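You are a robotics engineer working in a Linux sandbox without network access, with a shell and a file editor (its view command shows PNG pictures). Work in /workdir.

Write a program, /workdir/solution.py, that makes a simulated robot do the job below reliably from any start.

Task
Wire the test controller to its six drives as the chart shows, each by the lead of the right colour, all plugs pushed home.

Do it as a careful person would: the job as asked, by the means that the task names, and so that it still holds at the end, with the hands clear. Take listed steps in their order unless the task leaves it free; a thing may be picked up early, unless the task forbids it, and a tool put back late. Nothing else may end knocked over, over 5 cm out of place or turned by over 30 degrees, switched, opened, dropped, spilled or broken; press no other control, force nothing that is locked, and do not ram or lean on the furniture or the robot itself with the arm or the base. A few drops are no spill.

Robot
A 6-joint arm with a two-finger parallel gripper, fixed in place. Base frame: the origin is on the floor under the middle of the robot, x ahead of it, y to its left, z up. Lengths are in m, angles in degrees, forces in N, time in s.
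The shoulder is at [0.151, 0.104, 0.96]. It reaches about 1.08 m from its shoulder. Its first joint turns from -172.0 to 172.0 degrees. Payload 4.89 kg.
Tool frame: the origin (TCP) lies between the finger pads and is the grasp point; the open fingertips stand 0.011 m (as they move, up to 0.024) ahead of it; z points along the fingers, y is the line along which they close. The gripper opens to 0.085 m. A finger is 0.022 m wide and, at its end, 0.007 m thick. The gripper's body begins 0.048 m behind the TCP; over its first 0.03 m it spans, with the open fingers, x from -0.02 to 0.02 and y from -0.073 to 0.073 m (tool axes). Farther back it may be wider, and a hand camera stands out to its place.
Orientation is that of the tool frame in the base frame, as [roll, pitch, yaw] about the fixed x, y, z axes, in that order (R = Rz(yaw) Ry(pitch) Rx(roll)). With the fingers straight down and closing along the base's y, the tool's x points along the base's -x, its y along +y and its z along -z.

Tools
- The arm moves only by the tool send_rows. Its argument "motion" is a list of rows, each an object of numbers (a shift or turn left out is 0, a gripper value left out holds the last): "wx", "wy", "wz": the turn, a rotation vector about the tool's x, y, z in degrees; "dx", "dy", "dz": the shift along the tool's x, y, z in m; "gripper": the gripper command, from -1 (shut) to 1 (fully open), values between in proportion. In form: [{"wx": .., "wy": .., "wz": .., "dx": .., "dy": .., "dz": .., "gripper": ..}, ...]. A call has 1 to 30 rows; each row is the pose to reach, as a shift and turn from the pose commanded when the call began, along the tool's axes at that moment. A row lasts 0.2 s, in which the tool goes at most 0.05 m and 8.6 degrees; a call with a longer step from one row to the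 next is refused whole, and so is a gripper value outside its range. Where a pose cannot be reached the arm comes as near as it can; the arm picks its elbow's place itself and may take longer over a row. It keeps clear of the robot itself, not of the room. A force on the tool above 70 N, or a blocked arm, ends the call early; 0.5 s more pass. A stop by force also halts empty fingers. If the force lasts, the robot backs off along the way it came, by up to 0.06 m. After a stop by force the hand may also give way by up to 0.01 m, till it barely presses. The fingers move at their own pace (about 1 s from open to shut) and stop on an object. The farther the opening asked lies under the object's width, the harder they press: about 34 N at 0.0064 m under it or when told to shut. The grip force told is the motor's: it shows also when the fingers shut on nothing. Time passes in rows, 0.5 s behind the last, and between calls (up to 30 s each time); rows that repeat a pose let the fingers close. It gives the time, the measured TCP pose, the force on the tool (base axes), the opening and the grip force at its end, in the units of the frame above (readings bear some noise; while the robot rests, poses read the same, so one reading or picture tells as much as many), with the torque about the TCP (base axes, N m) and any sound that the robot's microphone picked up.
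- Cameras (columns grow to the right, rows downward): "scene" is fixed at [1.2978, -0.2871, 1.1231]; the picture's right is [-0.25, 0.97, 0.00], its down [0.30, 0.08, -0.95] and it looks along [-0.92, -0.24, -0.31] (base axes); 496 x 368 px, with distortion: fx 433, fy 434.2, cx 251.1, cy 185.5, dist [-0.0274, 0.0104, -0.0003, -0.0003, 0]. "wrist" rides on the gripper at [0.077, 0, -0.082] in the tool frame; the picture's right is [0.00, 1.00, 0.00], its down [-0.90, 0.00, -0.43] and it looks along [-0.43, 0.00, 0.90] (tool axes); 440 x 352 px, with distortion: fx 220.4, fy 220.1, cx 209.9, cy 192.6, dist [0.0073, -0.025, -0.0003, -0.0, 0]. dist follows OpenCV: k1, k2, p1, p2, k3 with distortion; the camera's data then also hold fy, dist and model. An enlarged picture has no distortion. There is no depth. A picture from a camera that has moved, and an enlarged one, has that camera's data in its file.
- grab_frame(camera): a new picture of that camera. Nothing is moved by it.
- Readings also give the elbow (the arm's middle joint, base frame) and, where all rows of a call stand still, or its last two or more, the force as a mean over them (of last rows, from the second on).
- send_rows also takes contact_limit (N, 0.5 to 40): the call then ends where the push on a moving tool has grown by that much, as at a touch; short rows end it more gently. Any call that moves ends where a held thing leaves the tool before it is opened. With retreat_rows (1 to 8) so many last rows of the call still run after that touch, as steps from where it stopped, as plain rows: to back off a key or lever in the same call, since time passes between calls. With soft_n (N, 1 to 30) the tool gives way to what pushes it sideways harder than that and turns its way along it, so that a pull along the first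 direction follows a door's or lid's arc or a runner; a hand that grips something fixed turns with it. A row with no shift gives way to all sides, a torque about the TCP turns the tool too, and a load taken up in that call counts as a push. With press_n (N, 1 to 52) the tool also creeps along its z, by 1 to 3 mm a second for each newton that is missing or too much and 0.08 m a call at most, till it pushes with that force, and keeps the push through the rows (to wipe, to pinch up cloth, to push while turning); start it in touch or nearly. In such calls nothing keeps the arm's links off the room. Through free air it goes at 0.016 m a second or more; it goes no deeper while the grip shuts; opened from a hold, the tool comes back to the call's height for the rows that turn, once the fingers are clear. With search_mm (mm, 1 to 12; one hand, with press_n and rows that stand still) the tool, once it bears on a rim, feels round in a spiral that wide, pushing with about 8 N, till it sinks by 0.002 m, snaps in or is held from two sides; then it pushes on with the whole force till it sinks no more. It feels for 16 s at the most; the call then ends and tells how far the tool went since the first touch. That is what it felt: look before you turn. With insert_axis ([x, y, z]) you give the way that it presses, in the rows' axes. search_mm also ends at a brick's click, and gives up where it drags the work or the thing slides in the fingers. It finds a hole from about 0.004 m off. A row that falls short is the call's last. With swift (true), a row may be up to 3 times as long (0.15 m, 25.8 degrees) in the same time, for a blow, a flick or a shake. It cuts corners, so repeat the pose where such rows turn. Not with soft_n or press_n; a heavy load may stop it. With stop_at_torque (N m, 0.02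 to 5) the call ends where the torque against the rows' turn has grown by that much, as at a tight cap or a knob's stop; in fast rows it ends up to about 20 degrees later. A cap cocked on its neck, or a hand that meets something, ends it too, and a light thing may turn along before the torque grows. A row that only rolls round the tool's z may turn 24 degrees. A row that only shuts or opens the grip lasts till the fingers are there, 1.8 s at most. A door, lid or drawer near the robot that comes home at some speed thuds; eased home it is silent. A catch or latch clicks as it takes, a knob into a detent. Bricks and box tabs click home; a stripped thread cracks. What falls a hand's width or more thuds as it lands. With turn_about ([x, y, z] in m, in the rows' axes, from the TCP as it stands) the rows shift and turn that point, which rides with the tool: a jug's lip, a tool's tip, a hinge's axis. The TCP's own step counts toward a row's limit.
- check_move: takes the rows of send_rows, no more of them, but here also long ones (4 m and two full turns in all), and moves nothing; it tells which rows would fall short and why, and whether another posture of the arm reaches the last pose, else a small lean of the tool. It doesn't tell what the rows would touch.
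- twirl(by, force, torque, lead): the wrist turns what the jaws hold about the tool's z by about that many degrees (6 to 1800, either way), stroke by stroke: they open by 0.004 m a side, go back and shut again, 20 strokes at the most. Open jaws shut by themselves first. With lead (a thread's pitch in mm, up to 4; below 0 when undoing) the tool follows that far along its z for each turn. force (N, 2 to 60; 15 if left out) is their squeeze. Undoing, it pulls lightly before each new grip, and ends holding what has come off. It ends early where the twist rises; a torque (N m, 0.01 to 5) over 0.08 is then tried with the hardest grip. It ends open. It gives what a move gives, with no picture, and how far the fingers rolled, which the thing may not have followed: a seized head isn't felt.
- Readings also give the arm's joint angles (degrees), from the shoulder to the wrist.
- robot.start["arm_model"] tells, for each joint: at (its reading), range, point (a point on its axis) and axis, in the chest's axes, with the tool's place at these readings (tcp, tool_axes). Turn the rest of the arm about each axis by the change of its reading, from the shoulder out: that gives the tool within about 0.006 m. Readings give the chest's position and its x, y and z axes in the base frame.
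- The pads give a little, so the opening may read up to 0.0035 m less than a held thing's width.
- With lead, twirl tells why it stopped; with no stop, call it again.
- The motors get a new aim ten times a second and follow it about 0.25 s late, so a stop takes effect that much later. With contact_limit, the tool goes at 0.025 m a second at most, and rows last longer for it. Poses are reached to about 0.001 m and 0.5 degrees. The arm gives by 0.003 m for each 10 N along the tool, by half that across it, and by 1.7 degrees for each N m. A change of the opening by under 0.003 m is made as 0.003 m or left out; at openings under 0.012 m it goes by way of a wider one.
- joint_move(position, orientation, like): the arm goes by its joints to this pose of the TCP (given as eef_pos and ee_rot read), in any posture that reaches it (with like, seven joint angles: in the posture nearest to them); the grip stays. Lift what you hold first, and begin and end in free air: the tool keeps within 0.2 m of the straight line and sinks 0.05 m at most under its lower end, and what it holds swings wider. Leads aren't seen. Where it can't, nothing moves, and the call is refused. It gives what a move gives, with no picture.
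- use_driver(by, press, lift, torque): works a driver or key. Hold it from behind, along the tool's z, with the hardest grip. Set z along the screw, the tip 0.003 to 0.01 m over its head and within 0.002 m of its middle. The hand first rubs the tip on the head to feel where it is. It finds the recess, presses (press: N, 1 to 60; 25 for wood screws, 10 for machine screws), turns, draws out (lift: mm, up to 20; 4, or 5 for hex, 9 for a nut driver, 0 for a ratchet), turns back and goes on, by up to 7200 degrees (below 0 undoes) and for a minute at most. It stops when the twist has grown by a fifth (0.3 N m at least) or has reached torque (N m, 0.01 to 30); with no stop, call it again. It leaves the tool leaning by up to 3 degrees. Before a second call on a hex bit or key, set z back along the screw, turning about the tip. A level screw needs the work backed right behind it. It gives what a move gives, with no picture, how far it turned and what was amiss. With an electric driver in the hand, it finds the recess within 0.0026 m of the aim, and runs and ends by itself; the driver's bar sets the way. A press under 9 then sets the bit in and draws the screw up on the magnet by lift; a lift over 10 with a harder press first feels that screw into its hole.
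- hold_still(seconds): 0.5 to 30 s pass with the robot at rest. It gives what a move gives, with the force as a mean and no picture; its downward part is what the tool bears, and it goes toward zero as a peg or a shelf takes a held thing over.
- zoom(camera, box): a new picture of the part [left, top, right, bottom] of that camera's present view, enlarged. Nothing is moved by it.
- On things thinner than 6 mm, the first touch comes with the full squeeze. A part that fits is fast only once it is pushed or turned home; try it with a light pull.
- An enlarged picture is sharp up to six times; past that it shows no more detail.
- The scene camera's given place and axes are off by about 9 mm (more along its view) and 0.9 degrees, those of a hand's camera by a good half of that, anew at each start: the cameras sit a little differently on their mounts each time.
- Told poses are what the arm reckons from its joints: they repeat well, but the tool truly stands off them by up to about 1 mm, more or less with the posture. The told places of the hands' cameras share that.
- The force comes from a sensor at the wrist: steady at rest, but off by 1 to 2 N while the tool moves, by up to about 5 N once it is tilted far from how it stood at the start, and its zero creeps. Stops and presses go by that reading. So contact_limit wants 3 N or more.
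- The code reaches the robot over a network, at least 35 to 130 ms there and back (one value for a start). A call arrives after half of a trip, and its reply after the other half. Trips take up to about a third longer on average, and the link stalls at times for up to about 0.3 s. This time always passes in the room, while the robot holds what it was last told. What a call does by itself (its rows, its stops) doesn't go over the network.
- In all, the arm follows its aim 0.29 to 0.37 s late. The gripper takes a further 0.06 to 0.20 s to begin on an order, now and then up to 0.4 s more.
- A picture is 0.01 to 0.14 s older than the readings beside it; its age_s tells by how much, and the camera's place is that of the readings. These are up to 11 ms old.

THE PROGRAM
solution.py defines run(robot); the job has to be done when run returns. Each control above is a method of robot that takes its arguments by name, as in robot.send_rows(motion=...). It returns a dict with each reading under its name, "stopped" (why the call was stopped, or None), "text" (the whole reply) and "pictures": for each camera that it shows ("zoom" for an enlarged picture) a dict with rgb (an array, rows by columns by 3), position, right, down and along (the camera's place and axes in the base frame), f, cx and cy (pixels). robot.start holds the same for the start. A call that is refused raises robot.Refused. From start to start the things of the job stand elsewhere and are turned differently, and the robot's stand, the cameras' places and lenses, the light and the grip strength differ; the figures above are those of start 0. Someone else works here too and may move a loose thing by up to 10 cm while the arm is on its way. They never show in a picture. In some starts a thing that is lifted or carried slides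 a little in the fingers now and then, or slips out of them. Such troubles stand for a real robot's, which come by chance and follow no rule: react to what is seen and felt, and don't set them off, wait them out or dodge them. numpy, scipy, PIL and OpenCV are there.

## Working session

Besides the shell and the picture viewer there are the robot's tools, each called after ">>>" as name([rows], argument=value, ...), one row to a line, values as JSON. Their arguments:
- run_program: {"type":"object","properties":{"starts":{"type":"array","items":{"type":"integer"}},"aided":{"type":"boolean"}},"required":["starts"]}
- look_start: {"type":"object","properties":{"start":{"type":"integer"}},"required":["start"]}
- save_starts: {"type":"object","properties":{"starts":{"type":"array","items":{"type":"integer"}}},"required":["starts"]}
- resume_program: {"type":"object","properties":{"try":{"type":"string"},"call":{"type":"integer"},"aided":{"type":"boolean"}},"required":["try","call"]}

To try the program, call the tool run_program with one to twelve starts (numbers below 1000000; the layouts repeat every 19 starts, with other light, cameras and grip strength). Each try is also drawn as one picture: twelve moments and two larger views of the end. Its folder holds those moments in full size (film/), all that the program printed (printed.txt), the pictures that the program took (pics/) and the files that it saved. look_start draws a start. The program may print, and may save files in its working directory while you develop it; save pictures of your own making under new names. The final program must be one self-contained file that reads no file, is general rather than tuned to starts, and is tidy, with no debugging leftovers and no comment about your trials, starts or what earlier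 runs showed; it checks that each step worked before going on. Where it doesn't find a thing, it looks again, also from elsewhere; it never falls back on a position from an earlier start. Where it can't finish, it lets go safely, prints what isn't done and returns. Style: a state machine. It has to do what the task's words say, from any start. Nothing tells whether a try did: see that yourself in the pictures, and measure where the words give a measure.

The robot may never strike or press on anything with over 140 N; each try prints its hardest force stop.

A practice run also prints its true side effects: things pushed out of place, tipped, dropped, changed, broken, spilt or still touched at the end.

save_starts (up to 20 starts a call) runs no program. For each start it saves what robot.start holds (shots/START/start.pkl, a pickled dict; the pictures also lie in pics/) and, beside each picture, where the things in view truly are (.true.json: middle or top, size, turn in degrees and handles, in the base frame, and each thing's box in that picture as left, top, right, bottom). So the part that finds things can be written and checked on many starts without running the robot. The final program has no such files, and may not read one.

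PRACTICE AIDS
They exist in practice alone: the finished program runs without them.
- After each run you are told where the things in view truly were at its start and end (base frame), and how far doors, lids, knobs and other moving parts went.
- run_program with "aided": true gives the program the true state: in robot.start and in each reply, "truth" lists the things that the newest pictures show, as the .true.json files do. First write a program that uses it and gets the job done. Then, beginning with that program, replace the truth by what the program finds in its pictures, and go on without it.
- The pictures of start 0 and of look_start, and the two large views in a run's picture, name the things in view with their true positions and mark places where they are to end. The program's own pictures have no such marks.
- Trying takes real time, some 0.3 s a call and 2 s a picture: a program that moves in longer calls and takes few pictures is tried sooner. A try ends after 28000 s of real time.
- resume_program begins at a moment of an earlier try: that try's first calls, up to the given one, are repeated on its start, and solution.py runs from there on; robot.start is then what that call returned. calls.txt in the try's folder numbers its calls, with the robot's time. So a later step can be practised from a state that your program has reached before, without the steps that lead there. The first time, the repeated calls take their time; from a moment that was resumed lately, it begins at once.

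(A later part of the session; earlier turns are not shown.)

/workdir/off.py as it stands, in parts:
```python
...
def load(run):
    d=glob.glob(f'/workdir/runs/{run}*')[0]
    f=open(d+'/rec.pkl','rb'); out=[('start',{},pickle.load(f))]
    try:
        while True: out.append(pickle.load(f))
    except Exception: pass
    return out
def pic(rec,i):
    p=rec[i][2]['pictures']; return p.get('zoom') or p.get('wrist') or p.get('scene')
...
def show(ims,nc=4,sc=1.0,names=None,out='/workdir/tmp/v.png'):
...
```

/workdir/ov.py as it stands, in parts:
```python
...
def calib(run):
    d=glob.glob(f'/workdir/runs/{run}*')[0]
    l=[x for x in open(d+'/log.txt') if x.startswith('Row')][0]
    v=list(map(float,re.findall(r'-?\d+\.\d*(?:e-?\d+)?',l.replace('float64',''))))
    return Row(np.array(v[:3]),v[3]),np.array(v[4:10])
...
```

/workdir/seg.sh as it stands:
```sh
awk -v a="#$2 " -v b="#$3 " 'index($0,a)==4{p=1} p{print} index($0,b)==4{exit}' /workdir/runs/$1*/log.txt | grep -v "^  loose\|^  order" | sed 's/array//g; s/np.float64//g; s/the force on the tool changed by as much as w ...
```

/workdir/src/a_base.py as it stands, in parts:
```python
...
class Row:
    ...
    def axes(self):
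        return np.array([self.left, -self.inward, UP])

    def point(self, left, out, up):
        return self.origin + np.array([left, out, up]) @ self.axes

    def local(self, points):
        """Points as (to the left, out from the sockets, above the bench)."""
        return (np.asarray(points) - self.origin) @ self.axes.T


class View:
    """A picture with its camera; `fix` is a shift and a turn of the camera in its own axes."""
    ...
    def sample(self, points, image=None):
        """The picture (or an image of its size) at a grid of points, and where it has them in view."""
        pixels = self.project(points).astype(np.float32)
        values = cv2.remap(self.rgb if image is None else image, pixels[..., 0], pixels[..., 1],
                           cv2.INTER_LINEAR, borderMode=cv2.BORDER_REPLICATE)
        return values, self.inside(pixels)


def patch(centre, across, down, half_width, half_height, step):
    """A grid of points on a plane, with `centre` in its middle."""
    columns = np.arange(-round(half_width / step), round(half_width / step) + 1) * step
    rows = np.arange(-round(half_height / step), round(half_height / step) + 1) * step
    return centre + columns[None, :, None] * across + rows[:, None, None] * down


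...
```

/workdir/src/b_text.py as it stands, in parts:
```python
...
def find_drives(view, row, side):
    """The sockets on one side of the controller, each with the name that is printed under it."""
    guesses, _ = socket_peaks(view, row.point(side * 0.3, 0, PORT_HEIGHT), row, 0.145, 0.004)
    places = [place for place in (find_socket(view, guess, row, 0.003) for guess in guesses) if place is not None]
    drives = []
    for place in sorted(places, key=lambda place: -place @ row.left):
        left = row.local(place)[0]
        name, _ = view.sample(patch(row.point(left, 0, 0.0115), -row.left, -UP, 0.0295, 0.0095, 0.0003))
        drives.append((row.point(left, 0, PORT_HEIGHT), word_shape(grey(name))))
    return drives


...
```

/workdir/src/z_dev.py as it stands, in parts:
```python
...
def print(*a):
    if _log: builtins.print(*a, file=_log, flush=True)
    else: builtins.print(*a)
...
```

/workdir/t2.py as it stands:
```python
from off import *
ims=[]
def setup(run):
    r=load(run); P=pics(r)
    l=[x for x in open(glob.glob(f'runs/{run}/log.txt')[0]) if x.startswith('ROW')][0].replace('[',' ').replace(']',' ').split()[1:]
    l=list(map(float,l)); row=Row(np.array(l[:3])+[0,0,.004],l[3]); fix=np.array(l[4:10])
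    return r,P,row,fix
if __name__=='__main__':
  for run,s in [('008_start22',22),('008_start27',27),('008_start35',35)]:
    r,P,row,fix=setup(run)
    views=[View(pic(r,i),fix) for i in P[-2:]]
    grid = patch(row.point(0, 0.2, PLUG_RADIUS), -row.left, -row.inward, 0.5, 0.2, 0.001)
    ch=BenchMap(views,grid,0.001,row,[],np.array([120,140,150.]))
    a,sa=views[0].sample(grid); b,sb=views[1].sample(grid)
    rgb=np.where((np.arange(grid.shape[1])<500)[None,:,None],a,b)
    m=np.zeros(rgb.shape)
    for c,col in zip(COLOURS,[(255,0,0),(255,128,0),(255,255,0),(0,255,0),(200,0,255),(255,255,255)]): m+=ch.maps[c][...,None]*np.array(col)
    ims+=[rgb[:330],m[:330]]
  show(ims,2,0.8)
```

```bash
cd /workdir && cat src/t_collect.py off.py t10.py ov.py lg.py; ls runs; nproc
```

```text
def aim(arm, row, left, spin, pitch, distance, height):
    heading = row.heading + spin
    cam = row.point(left, 0, height) - distance * level(heading)
    return arm.camera_pose(cam, hand_axes(heading, pitch))

def run(robot):
    arm = Arm(robot)
    b = busy_point(View(robot.start['pictures']['scene']))
    az = arm.azimuth(b)
    print('busy', b, az)
    for d in (0, 30, -30):
        p = arm.pivots[0] + 0.5 * level(az + d); p[2] = 1.22
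        arm.move((p, hand_axes(az + d)), opening=0.085)
        g = controller_guesses(arm.look(), arm.pivots[0])
        print(d, g)
        if g: break
    row = g[0]
    arm.move(aim(arm, row, 0, 0, 10, 0.17, 0.22))
    v = arm.look()
    px = find_ports(v, row)
    S = [(v, np.arange(6), px)]
    row, fix, e = fit_row(S, row); print(row, fix, e)
    for a in [(0, 35, 35, 0.2, 0.15), (0, -35, 35, 0.2, 0.15), (0, 0, -5, 0.12, 0.21)]:
        arm.move(aim(arm, row, *a))
        v = arm.look()
        f = [find_socket(v, row.point(u, 0, PORT_HEIGHT), row, 0.012) for u in PORT_OFFSETS]
        k = [i for i in range(6) if f[i] is not None]
        S.append((v, np.array(k), v.project([f[i] for i in k])))
        row, fix, e = fit_row(S, row); arm.fix = fix; print(k, row, fix, e)
    for side in (1, -1):
        for u, out in ((0.23, 0.22), (0.285, 0.17)):
            p, R = aim(arm, row, side * u, 0, 15, out, 0.2)
            arm.move((p, arm.lean_to_reach(p, R)))
            v = arm.look(row.point(side * 0.285, 0, 0.04), 1.6)
            pts, sc = socket_peaks(v, row.point(side * 0.285, 0, 0.04), row, 0.13, 0.012)
            print(side, np.round(row.local(pts)[:, [0, 2]], 4).tolist(), sc)
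    arm.move(aim(arm, row, 0, 0, 25, 0.15, 0.42))
    arm.look(row.point(0, -0.22, 0.12), 1.7)
    arm.move(aim(arm, row, 0, 0, -12, 0.19, 0.52))
    arm.look(row.point(0.21, 0.16, 0), 1.8)
    arm.look(row.point(-0.21, 0.16, 0), 1.8)
    print('ROW', row.origin, round(row.heading, 2), fix, round(e, 2))
import pickle, glob, os, sys

SRC=sorted(f for f in glob.glob('/workdir/src/[a-s]_*.py'))
for _f in SRC: exec(compile(open(_f).read(),_f,'exec'))
np.set_printoptions(precision=4,suppress=True,linewidth=200)
def load(run):
    d=glob.glob(f'/workdir/runs/{run}*')[0]
    f=open(d+'/rec.pkl','rb'); out=[('start',{},pickle.load(f))]
    try:
        while True: out.append(pickle.load(f))
    except Exception: pass
    return out
def pic(rec,i):
    p=rec[i][2]['pictures']; return p.get('zoom') or p.get('wrist') or p.get('scene')
def pics(rec): return [i for i in range(1,len(rec)) if isinstance(rec[i][2],dict) and rec[i][2].get('pictures')]
def show(ims,nc=4,sc=1.0,names=None,out='/workdir/tmp/v.png'):
    H=int(ims[0].shape[0]*sc); W=int(ims[0].shape[1]*sc); o=[]
    for k,i in enumerate(ims):
        if i.ndim==2: i=np.dstack([i]*3)
        i=cv2.resize(np.ascontiguousarray(np.clip(i,0,255).astype(np.uint8)[:,:,::-1]),(W,H),interpolation=cv2.INTER_CUBIC if sc>=1 else cv2.INTER_AREA)
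        if names: cv2.putText(i,str(names[k]),(4,14),0,0.5,(0,0,255),1)
        o.append(i)
    while len(o)%nc: o.append(np.zeros_like(o[0]))
    cv2.imwrite(out,np.vstack([np.hstack(o[i:i+nc]) for i in range(0,len(o),nc)]))
import json
def truth(layout):
    th={}
    for c in ['scene','wrist']:
        for t in json.load(open(f'/workdir/shots/{layout%19}/pics/000_{c}.true.json'))['things']:
            if 'plug' in t['name']: th[tuple(t['centre'])]=t
    return list(th.values())
def draw(view,plug,im=None,sc=1,col=(0,255,255)):
    if im is None: im=cv2.resize(view.rgb,None,fx=sc,fy=sc,interpolation=cv2.INTER_CUBIC)
    P,N=plug_outline(plug.centre,plug.axis,view.place)
    for u in (view.project(P)+0.5)*sc-0.5: cv2.circle(im,(int(round(u[0])),int(round(u[1]))),1,col,-1)
    return im
from t2 import *
ims=[]
for run in ['008_start22','008_start26','008_start27','008_start32','008_start35']:
    r,P,row,fix=setup(run)
    D=find_drives(View(pic(r,P[6]),fix),row,1)+find_drives(View(pic(r,P[8]),fix),row,-1)
    print(run,[round(float(row.local(p)[0]),4) for p,_ in D])
    ims+=[128+2000*w.reshape(16,80) for _,w in D]
    C=read_chart(View(pic(r,P[-3]),fix))
    if C: 
        print(C[0],match_names(C[1],[w for _,w in D])); print(np.round(np.array(C[1])@np.array([w for _,w in D]).T,2)); ims+=[128+2000*w.reshape(16,80) for w in C[1]]
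show(ims,6,2)
"""ov.py run [first last]: ortho views of every survey"""
from off import *
import re
def calib(run):
    d=glob.glob(f'/workdir/runs/{run}*')[0]
    l=[x for x in open(d+'/log.txt') if x.startswith('Row')][0]
    v=list(map(float,re.findall(r'-?\d+\.\d*(?:e-?\d+)?',l.replace('float64',''))))
    return Row(np.array(v[:3]),v[3]),np.array(v[4:10])
def surveys(run):
    d=glob.glob(f'/workdir/runs/{run}*')[0]; out=[]; on=False
    for l in open(d+'/log.txt'):
        if l.startswith('state'):
            on=l.split()[1]=='survey'
            if on: out.append([])
        m=re.match(r'   #(\d+) (zoom|grab)',l)
        if on and m: out[-1].append(int(m.group(1)))
    return [o for o in out if o]
def ortho(r,ids,row,fix,h=0.008,step=0.001):
    grid = patch(row.point(0, 0.14, h), -row.left, -row.inward, 0.47, 0.17, step)
    best=np.full(grid.shape[:2],-1e9); rgb=np.zeros(grid.shape,np.uint8)
    for i in ids:
        v=View(pic(r,i),fix); px=v.project(grid)
        m=np.minimum(px,np.array(v.rgb.shape[1::-1])-1-px).min(-1); u=m>best; best=np.maximum(m,best)
        rgb[u]=v.sample(grid)[0][u]
    return rgb
if __name__=='__main__':
    run=sys.argv[1]; r=load(run); row,fix=calib(run); S=surveys(run)
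    sel=eval(sys.argv[2]) if len(sys.argv)>2 else range(len(S))
    S=[S[i] for i in sel]
    show([ortho(r,s[:2],row,fix) for s in S],3 if len(S)>4 else 2,0.55 if len(S)>4 else 0.85,[s[1] for s in S])
import sys,re,glob
d=glob.glob(f'/workdir/runs/{sys.argv[1]}*')[0]
n=0; out=[]; cur=''
for l in open(d+'/log.txt'):
    l=l.rstrip()
    m=re.match(r'   #(\d+)',l)
    if m:
        n=int(m.group(1))
        h=re.search(r"heard[^']*",l)
        if h: cur+=' <%s>'%h.group(0)[7:]
        continue
    if l.startswith(('state','  loose','  seated','  hole','  held','  miss','Row','  order')): continue
    l=l.replace('np.float64','').replace("'",'')
    l=re.sub(r'\s+',' ',l)
    if l.startswith(' chose'): out.append(cur); cur='#%d'%n
    if l.startswith(' plug'): l=' p'+' '.join(l.split()[-2:])
    if l.startswith(' grasp'): l=' g'+','.join(re.findall(r': \(?([-\d.]+)',l)).replace(',0.027,0.0,0.0,0.0','')
    l=l.replace(' 0.008]',']').replace('depth ','d').replace('chose ','').replace('drive ','dr.')
    l=re.sub(r'(\d\.\d{4})\d+',r'\1',l)
    cur+=l if l.startswith(' ') else ' !! #%d '%n+l
out.append(cur); print('\n'.join(out))
002_start1
003_start0
004_start0
005_start0
006_start0
007_start101
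007_start102
007_start103
007_start104
007_start105
007_start106
007_start107
007_start108
008_start22
008_start26
008_start27
008_start32
008_start33
008_start35
009_start0
009_start3
010_start0
011_start0
011_start13
011_start3
011_start7
012_start3
2
```

```bash
cd /workdir && python3 lg.py 011_start7 | cut -c1-260 | head -120
```

```text
#13 white [-0.086 0.1] -> aside p0.86 0.96 g0.0 p0.9 0.98 aside [-0.08 0.2]
#28 yellow [0.055 0.072] -> E [0.21 0.2] p0.86 1.0 g0.0 p0.9 0.98 d0.0074 <snap> d0.0125
#49 yellow [0.104 0.199] -> dr.yellow p0.6 0.99 g7.317,0.022,0.0,0.0,0.0 p0.54 0.48 touch -0.0113 !! #55 take_plug: the fingers land on something
#60 yellow [0.101 0.199] -> dr.yellow p0.63 1.0 g5.302,0.022,0.0,0.0,0.0 p0.56 0.52 touch -0.0093 !! #66 take_plug: the fingers land on something
#71 yellow [0.101 0.196] -> dr.yellow p0.62 0.99 g4.85,0.022,0.0,0.0,0.0 p0.58 0.52 touch -0.0062 !! #77 take_plug: the fingers land on something
#82 yellow [0.099 0.199] -> dr.yellow p0.77 0.99 g0.365,0.022,0.0,0.0,0.0 p0.91 0.95 d-0.0005 searched, d0.0054 d0.0055 d0.0060 !! #98 push_home: the plug didnt snap home
#105 yellow [0.194 0.075] -> dr.yellow p0.92 1.0 g0.0 p0.93 0.96 d0.0022 <snap> searched, d0.0123 d0.0123
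#125 green [-0.207 0.118] -> C [0.25 0.22] p0.88 0.98 g0.0 p0.76 0.96 d0.0069 <snap> d0.0121
#146 green [0.266 0.171] -> dr.green p0.91 1.0 g0.0 p0.94 0.98 d0.0076 <snap> d0.0127
#165 white [-0.099 0.187] -> dr.white [-0.1 0.21] p0.86 0.98 g0.0 p0.88 0.94 d0.0067 <snap> d0.0125
#186 white [-0.086 0.066] -> F p0.84 0.98 g0.013 p0.88 0.94 d0.0077 <snap> d0.0132
#206 purple [0.319 0.07] -> dr.purple [-0.01 0.2] p0.86 0.97 g0.2 p0.91 0.95 d-4.5636e-05 <snap> searched, d0.0116 d0.0115
#228 purple [-0.18 0.028] -> D p0.85 0.99 g0.2 p0.93 0.93 d0.0019 <snap> searched, d0.0127 d0.0127
#248 orange [-0.273 0.13] -> dr.orange [0. 0.21] p0.81 1.0 g0.012 p0.84 0.87 d0.0074 <snap> d0.0125
#270 orange [-0.033 0.194] -> B p0.86 0.99 g0.0 p0.88 0.95 d0.0075 <snap> d0.0124
#289 red [0.082 0.163] -> A [0.35 0.21] p0.51 0.89 g11.688,0.022,-0.008,-0.008,0.0 p0.92 0.96 touch -0.0134 !! #295 take_plug: the fingers land on something
#300 red [0.068 0.175] -> A [0.35 0.21] p0.87 0.91 g8.53,0.022,-0.008,-0.008,0.0 p0.91 0.95 touch -0.0143 !! #306 take_plug: the fingers land on something
#311 red [0.082 0.163] -> A [0.35 0.21] p0.53 0.87 g12.498,0.022,-0.008,-0.008,0.0 p0.9 0.98 touch -0.0144 !! #317 take_plug: the fingers land on something !! #322 filled 10 picks 18 t 524.3
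```

```bash
cd /workdir && python3 ov.py 011_start7 "[0,2,3,5,6,14,15,16]"
```

```text
(no output)
```

View /workdir/tmp/v.png

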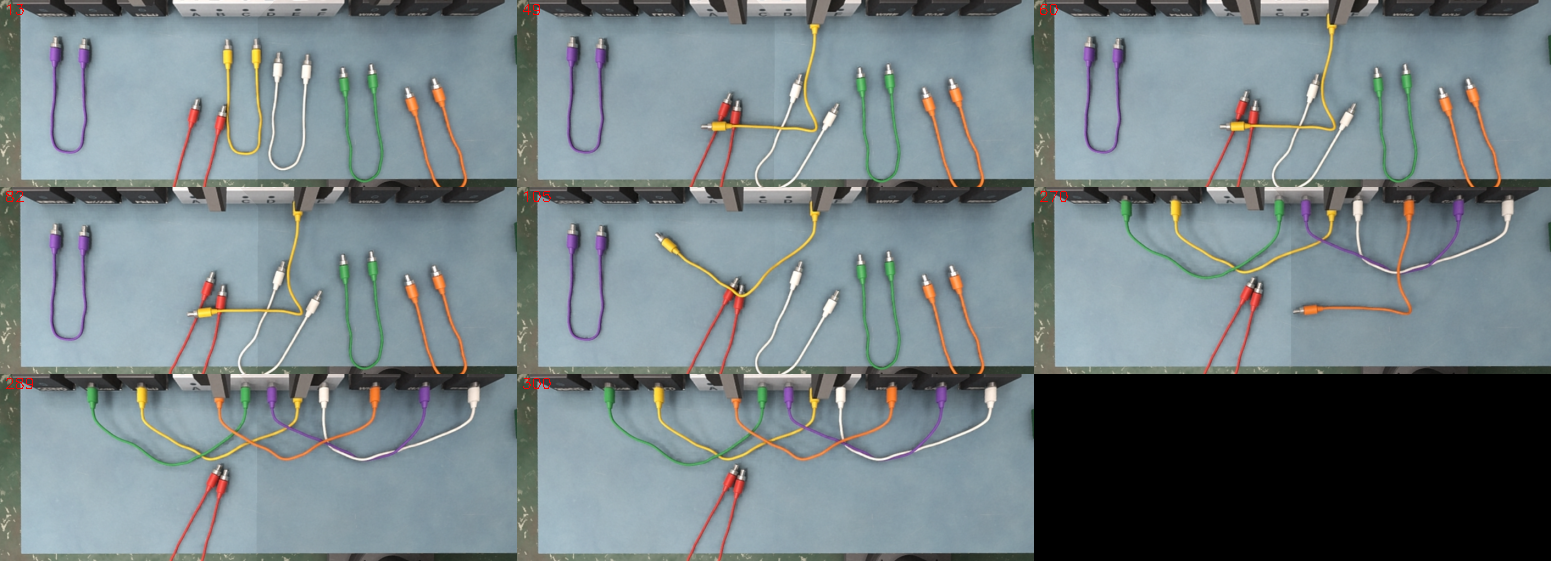

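```bash
cd /workdir && cat t2.py | head -30; cat > t11.py <<'E'
from t2 import *
ims=[]
for run in ['008_start22','008_start26','008_start27','008_start32','008_start35']:
    r,P,row,fix=setup(run)
    for k,side in ((6,1),(8,-1)):
        v=View(pic(r,P[k]),fix)
        for p,_ in find_drives(v,row,side):
            left=row.local(p)[0]
            g,_=v.sample(patch(row.point(left,0,0.0115),-row.left,-UP,0.04,0.016,0.0003))
            g=g.copy(); h,w=g.shape[:2]
            cv2.rectangle(g,(w//2-98,h//2-32),(w//2+98,h//2+32),(255,0,0),1)
            ims.append(g)
show(ims,6,0.95)
E
python3 t11.py
```

```text
from off import *
ims=[]
def setup(run):
    r=load(run); P=pics(r)
    l=[x for x in open(glob.glob(f'runs/{run}/log.txt')[0]) if x.startswith('ROW')][0].replace('[',' ').replace(']',' ').split()[1:]
    l=list(map(float,l)); row=Row(np.array(l[:3])+[0,0,.004],l[3]); fix=np.array(l[4:10])
    return r,P,row,fix
if __name__=='__main__':
  for run,s in [('008_start22',22),('008_start27',27),('008_start35',35)]:
    r,P,row,fix=setup(run)
    views=[View(pic(r,i),fix) for i in P[-2:]]
    grid = patch(row.point(0, 0.2, PLUG_RADIUS), -row.left, -row.inward, 0.5, 0.2, 0.001)
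    ch=BenchMap(views,grid,0.001,row,[],np.array([120,140,150.]))
    a,sa=views[0].sample(grid); b,sb=views[1].sample(grid)
    rgb=np.where((np.arange(grid.shape[1])<500)[None,:,None],a,b)
    m=np.zeros(rgb.shape)
    for c,col in zip(COLOURS,[(255,0,0),(255,128,0),(255,255,0),(0,255,0),(200,0,255),(255,255,255)]): m+=ch.maps[c][...,None]*np.array(col)
    ims+=[rgb[:330],m[:330]]
  show(ims,2,0.8)
```

View /workdir/tmp/v.png

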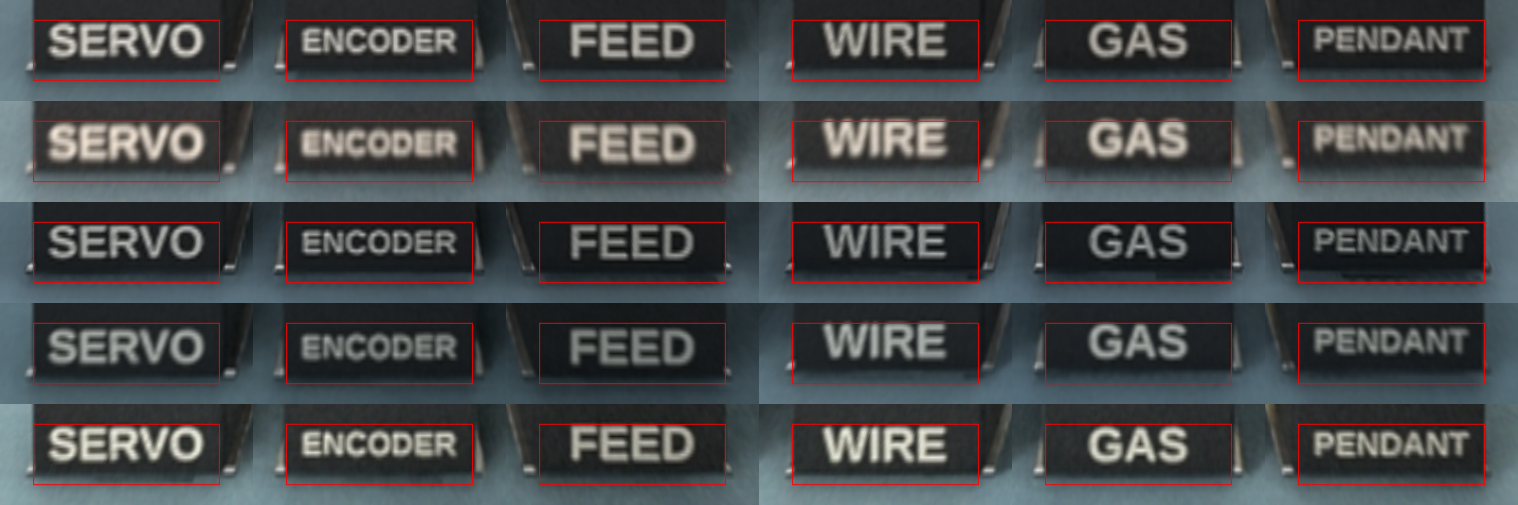

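```bash
cd /workdir && sed -i 's/row.point(left, 0, 0.0115), -row.left, -UP, 0.0295, 0.0095/row.point(left, 0, 0.0148), -row.left, -UP, 0.029, 0.0085/' src/b_text.py && cat > t11.py <<'E'
from t2 import *
ims=[]
for run in ['008_start22','008_start26','008_start27','008_start35']:
    r,P,row,fix=setup(run)
    v=View(pic(r,P[-3]),fix); ims.append(v.rgb[::-1,::-1])
    print(row.local(v.place))
show(ims,4,0.85)
E
python3 t11.py
```

```text
[-0.0023  0.1495  0.4132]
[-0.0004  0.1541  0.4178]
[0.0038 0.1494 0.4128]
[-0.0009  0.1502  0.4087]
```

View /workdir/tmp/v.png

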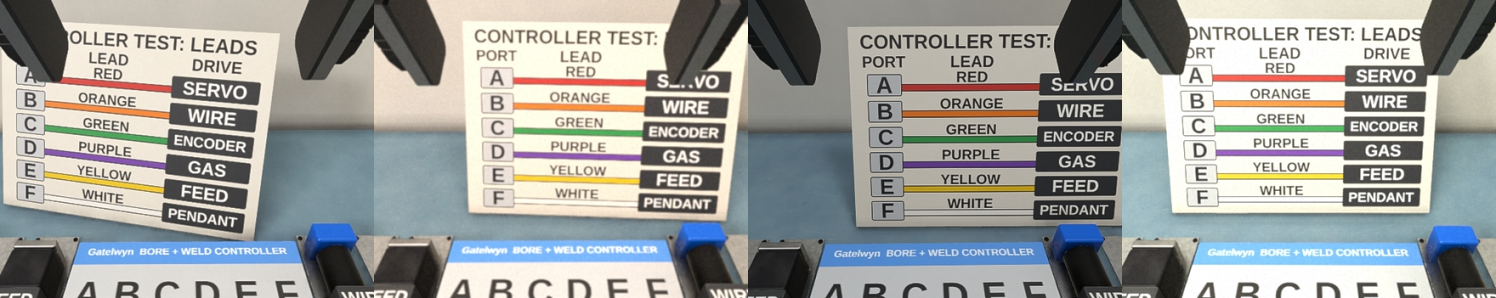

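```bash
cd /workdir && bash seg.sh 011_start7 92 99 230 | grep -v held; echo; bash seg.sh 011_start7 116 120 230 | grep -v held; echo;  bash seg.sh 011_start7 138 141 230 | grep -v held; grep -h "heard" runs/012_start3/log.txt | cut -c1-250 | head; grep -ho "heard[^']*" runs/*/log.txt | sort | uniq -c
```

```text
   #92 t=148.6 send n=8  p=[0.4706, 0.7297, 0.7901] r=[-179.9, -0.9, 179.9] F=[-0.1, 0.1, 0.1] gap=0.016  
state line_up
   #93 zoom
  hole [0.0005 0.     0.0002]
  miss [0.0006 0.0004 0.0012] 0.1177867476921908
state push_home
   #94 t=150.0 send n=3  p=[0.4829, 0.7304, 0.7917] r=[-179.9, -0.9, 179.9] F=[-0.8, 0.1, 0.0] gap=0.016  
  miss [-0.0001 -0.0043 -0.0006]
   #95 t=151.8 send n=13 {'contact_limit': 8} p=[0.4867, 0.7301, 0.7914] r=[-179.9, -1.2, -180.0] F=[-1.3, 1.0, 0.4] gap=0.0156 row 6: LIMIT 
  depth -0.000547116491565564
  searched, depth 0.0054542153389862316
   #97 t=159.6 send n=7 {'contact_limit': 18} p=[0.4932, 0.7305, 0.796] r=[-179.9, -2.6, 179.3] F=[-3.5, 0.3, 1.5] gap=0.0156 row 6: LIMIT 
  depth 0.00556833616653833
   #98 t=161.9 send n=8 {'contact_limit': 30} p=[0.4939, 0.7306, 0.7959] r=[-179.8, -3.4, 179.4] F=[-4.3, 1.9, 0.2] gap=0.0156 row 8: LIMIT 
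  depth 0.006033691423273596
push_home: the plug didn't snap home
state recover
   #99 t=164.1 send n=7  p=[0.4343, 0.7299, 0.7948] r=[-179.9, -2.1, 179.4] F=[0.4, -0.2, -0.3] gap=0.0156  

   #116 zoom
  hole [0.0004 0.     0.0002]
  miss [ 0.0006  0.0001 -0.001 ] 0.26617879572073194
state push_home
   #117 t=191.2 send n=3  p=[0.4828, 0.7303, 0.7918] r=[179.9, -0.1, 179.6] F=[0.0, 0.2, -0.7] gap=0.0156  
  miss [-0.     -0.0044  0.0007]
   #118 t=192.8 send n=13 {'contact_limit': 8} p=[0.4894, 0.7301, 0.7927] r=[179.9, -0.1, 179.6] F=[-0.3, 1.2, 0.0] gap=0.0156 row 5: LIMIT 
  depth 0.002231375520932607
  searched, depth 0.012387246450128129
   #120 t=198.2 send n=7 {'contact_limit': 18} p=[0.5004, 0.7302, 0.7936] r=[-179.5, -2.8, 179.9] F=[-2.3, 0.5, 0.0] gap=0.0152 row 5: LIMIT 

   #138 zoom
  hole [0.0005 0.     0.0006]
  miss [ 0.0002 -0.0001 -0.0004] 0.08170672438986278
state push_home
   #139 t=232.4 send n=3  p=[0.4828, 0.552, 0.7923] r=[180.0, 0.0, 180.0] F=[-0.7, 0.6, 0.5] gap=0.0156  
  miss [ 0.0007 -0.0041 -0.    ]
   #140 t=234.8 send n=13 {'contact_limit': 8} p=[0.4939, 0.5526, 0.7925] r=[180.0, 0.0, 180.0] F=[-0.7, 0.4, -0.4] gap=0.0156 row 9: LIMIT 
  depth 0.0069794822065883675
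   #141 t=237.0 send n=7 {'contact_limit': 18} p=[0.4992, 0.5524, 0.7924] r=[-179.8, -0.3, -179.9] F=[-1.2, 1.0, -0.6] gap=0.0156 row 7: LIMIT ['heard: snap']
      1 heard: pop
     62 heard: snap
      1 heard: thudgrep: runs/012_start3/log.txt: No such file or directory
```

```bash
cd /workdir && cat > ins.py <<'E'
from ov import *
def arr(s): return np.array(list(map(float,re.findall(r'-?\d+\.?\d*(?:e-?\d+)?',s))))
for run in sys.argv[1:]:
  for d in sorted(glob.glob(f'runs/{run}*')):
    row,fix=calib(d[5:]); L=open(d+'/log.txt').read().split('\n'); out=[]
    for i,l in enumerate(L):
        if l=='state push_home':
            j=i+1
            while j<len(L) and not L[j].startswith('state'): j+=1
            seg=L[i+1:j]; P=[arr(re.search(r'p=\[([^\]]*)\] r=\[([^\]]*)',s).group(0)) for s in seg if ' p=' in s]
            m=[s for s in seg if 'miss' in s]
            if not m: continue
            miss=arr(m[0]); snap=any('snap\'' in s for s in seg); d0=arr([s for s in seg if 'depth' in s][0])[0]
            R0=Rotation.from_euler('xyz',P[0][3:],degrees=True).as_matrix();R1=Rotation.from_euler('xyz',P[-1][3:],degrees=True).as_matrix()
            tip=np.array([-0.032,0,0.016])
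            e=row.axes@(P[-1][:3]+R1@tip-P[0][:3]-R0@tip)-miss
            e0=row.axes@(P[-1][:3]-P[0][:3])-miss
            out.append('%s%.0f(%+.1f,%+.1f)'%('' if snap else 'X',1000*d0,1000*e0[0],1000*e0[2]))
    print(d[5:],' '.join(out))
E
python3 ins.py 011 009
```

```text
011_start0 7(+0.5,-0.2) 6(+0.7,+0.2) 5(+0.2,+0.8) 7(-0.1,+0.2) 8(+0.2,+0.0) 2(-0.2,+0.3) 8(+0.6,-0.1) 6(-0.3,+0.2) 7(+0.1,+0.5) 8(+0.0,+0.5)
011_start13 7(-0.8,+0.2) 6(-1.0,+0.7) 8(-0.9,+0.2) 1(-0.4,+1.2) 6(-0.6,+0.3) 7(-0.5,+0.1) 4(-0.3,+0.8) 8(-0.6,+0.2) 7(-0.4,+0.2) 8(-0.7,+0.1) 9(-0.3,+0.2) 9(-0.3,+0.5)
011_start3 7(+0.8,+0.2) 8(-0.1,-0.0) 8(-0.2,+0.3) 7(-0.1,+0.5) 7(+0.5,+0.1) X4(-0.1,+2.4) 1(+0.2,+2.3) 7(+0.1,-0.2) 7(+0.0,+0.5) 8(-0.2,+0.1) 8(-0.1,+0.3) 8(+0.3,-0.3) 8(+0.1,+0.5)
011_start7 7(-0.1,-0.0) X-1(+0.3,+4.8) 2(-0.1,+1.1) 7(-0.3,+0.1) 8(+0.1,+0.2) 7(-0.3,+0.3) 8(+0.0,+0.1) -0(+0.3,+1.9) 2(+0.7,+1.9) 7(+0.1,-0.1) 8(-0.4,+0.5)
009_start0 3(+0.3,-0.8) 6(-0.1,+0.9) 7(+0.0,+0.7) 5(-0.1,+0.6) 8(-0.4,-0.8) 4(+0.0,+0.1) -1(+0.6,+2.1) 4(+0.8,+0.2) 7(+0.4,-0.3)
009_start3 8(+0.6,-0.1) 0(-0.1,+2.7) 6(+0.2,+0.7) 1(+0.2,+1.8) 0(+0.7,+2.3) 8(-0.3,+0.3) 8(+0.3,+0.4) 9(-0.1,-0.6) 8(+0.4,-0.4)
```

```bash
cd /workdir && tail -45 exp1.py | cut -c1-200; ls runs/012_start3 runs/011_start7 | head -30; python3 - <<'E'
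from off import *
r=load('011_start7'); print(list(r[0][2].keys())); print(list(r[5][2].keys()))
E
```

```text
import numpy as np
from scipy.spatial.transform import Rotation as R
def run(robot):
    r=robot.hold_still(seconds=2); p0=np.array(r['eef_pos']); c=np.zeros(3)
    def go(d,n,rep=1,**kw):
        nonlocal c
        d=np.array(d)/1000; rows=[dict(dx=float(-d[0]*k/n),dy=float(d[1]*k/n),dz=float(-d[2]*k/n)) for k in range(1,n+1)]
        r=robot.send_rows(motion=rows+rows[-1:]*rep,**kw); c+=R.from_euler('xyz',r['ee_rot'],degrees=True).apply(d*[-1,1,-1])
        o=[r]+[robot.hold_still(seconds=0.5) for _ in range(2)]
        print(d*1000,n,kw,*[np.round((np.array(x['eef_pos'])-p0-c)*1000,1) for x in o],o[-1]['ee_rot'])
    for k in range(2):
        go([-30,0,50],4); go([30,0,0],2); go([0,0,-50],4); go([-14,0,0],2); go([14,0,0],2)
        go([5,0,0],3,0,contact_limit=8); go([5,0,0],3,0,contact_limit=8); go([-10,0,0],2)
    go([0,0,1],1); go([0,0,1],1); go([0,0,-1],1); go([0,0,-1],1); go([0,1,0],1); go([0,-1,0],1)
runs/011_start7:
calls.txt
film
film.png
log.txt
pics
printed.txt
rec.pkl
solution.py

runs/012_start3:
calls.txt
film
film.png
printed.txt
solution.py
['stopped', 'text', 't', 'eef_pos', 'ee_rot', 'ft_force', 'ft_torque', 'finger_gap', 'grip_force', 'joint angles', 'elbow', 'chest position', 'chest axes', 'pictures', 'arm_model']
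['stopped', 'text', 't', 'eef_pos', 'ee_rot', 'ft_force', 'ft_torque', 'finger_gap', 'grip_force', 'joint angles', 'elbow', "joints allow a turn about the tool's z of", 'chest position', 'chest axes', 'pictures']
```

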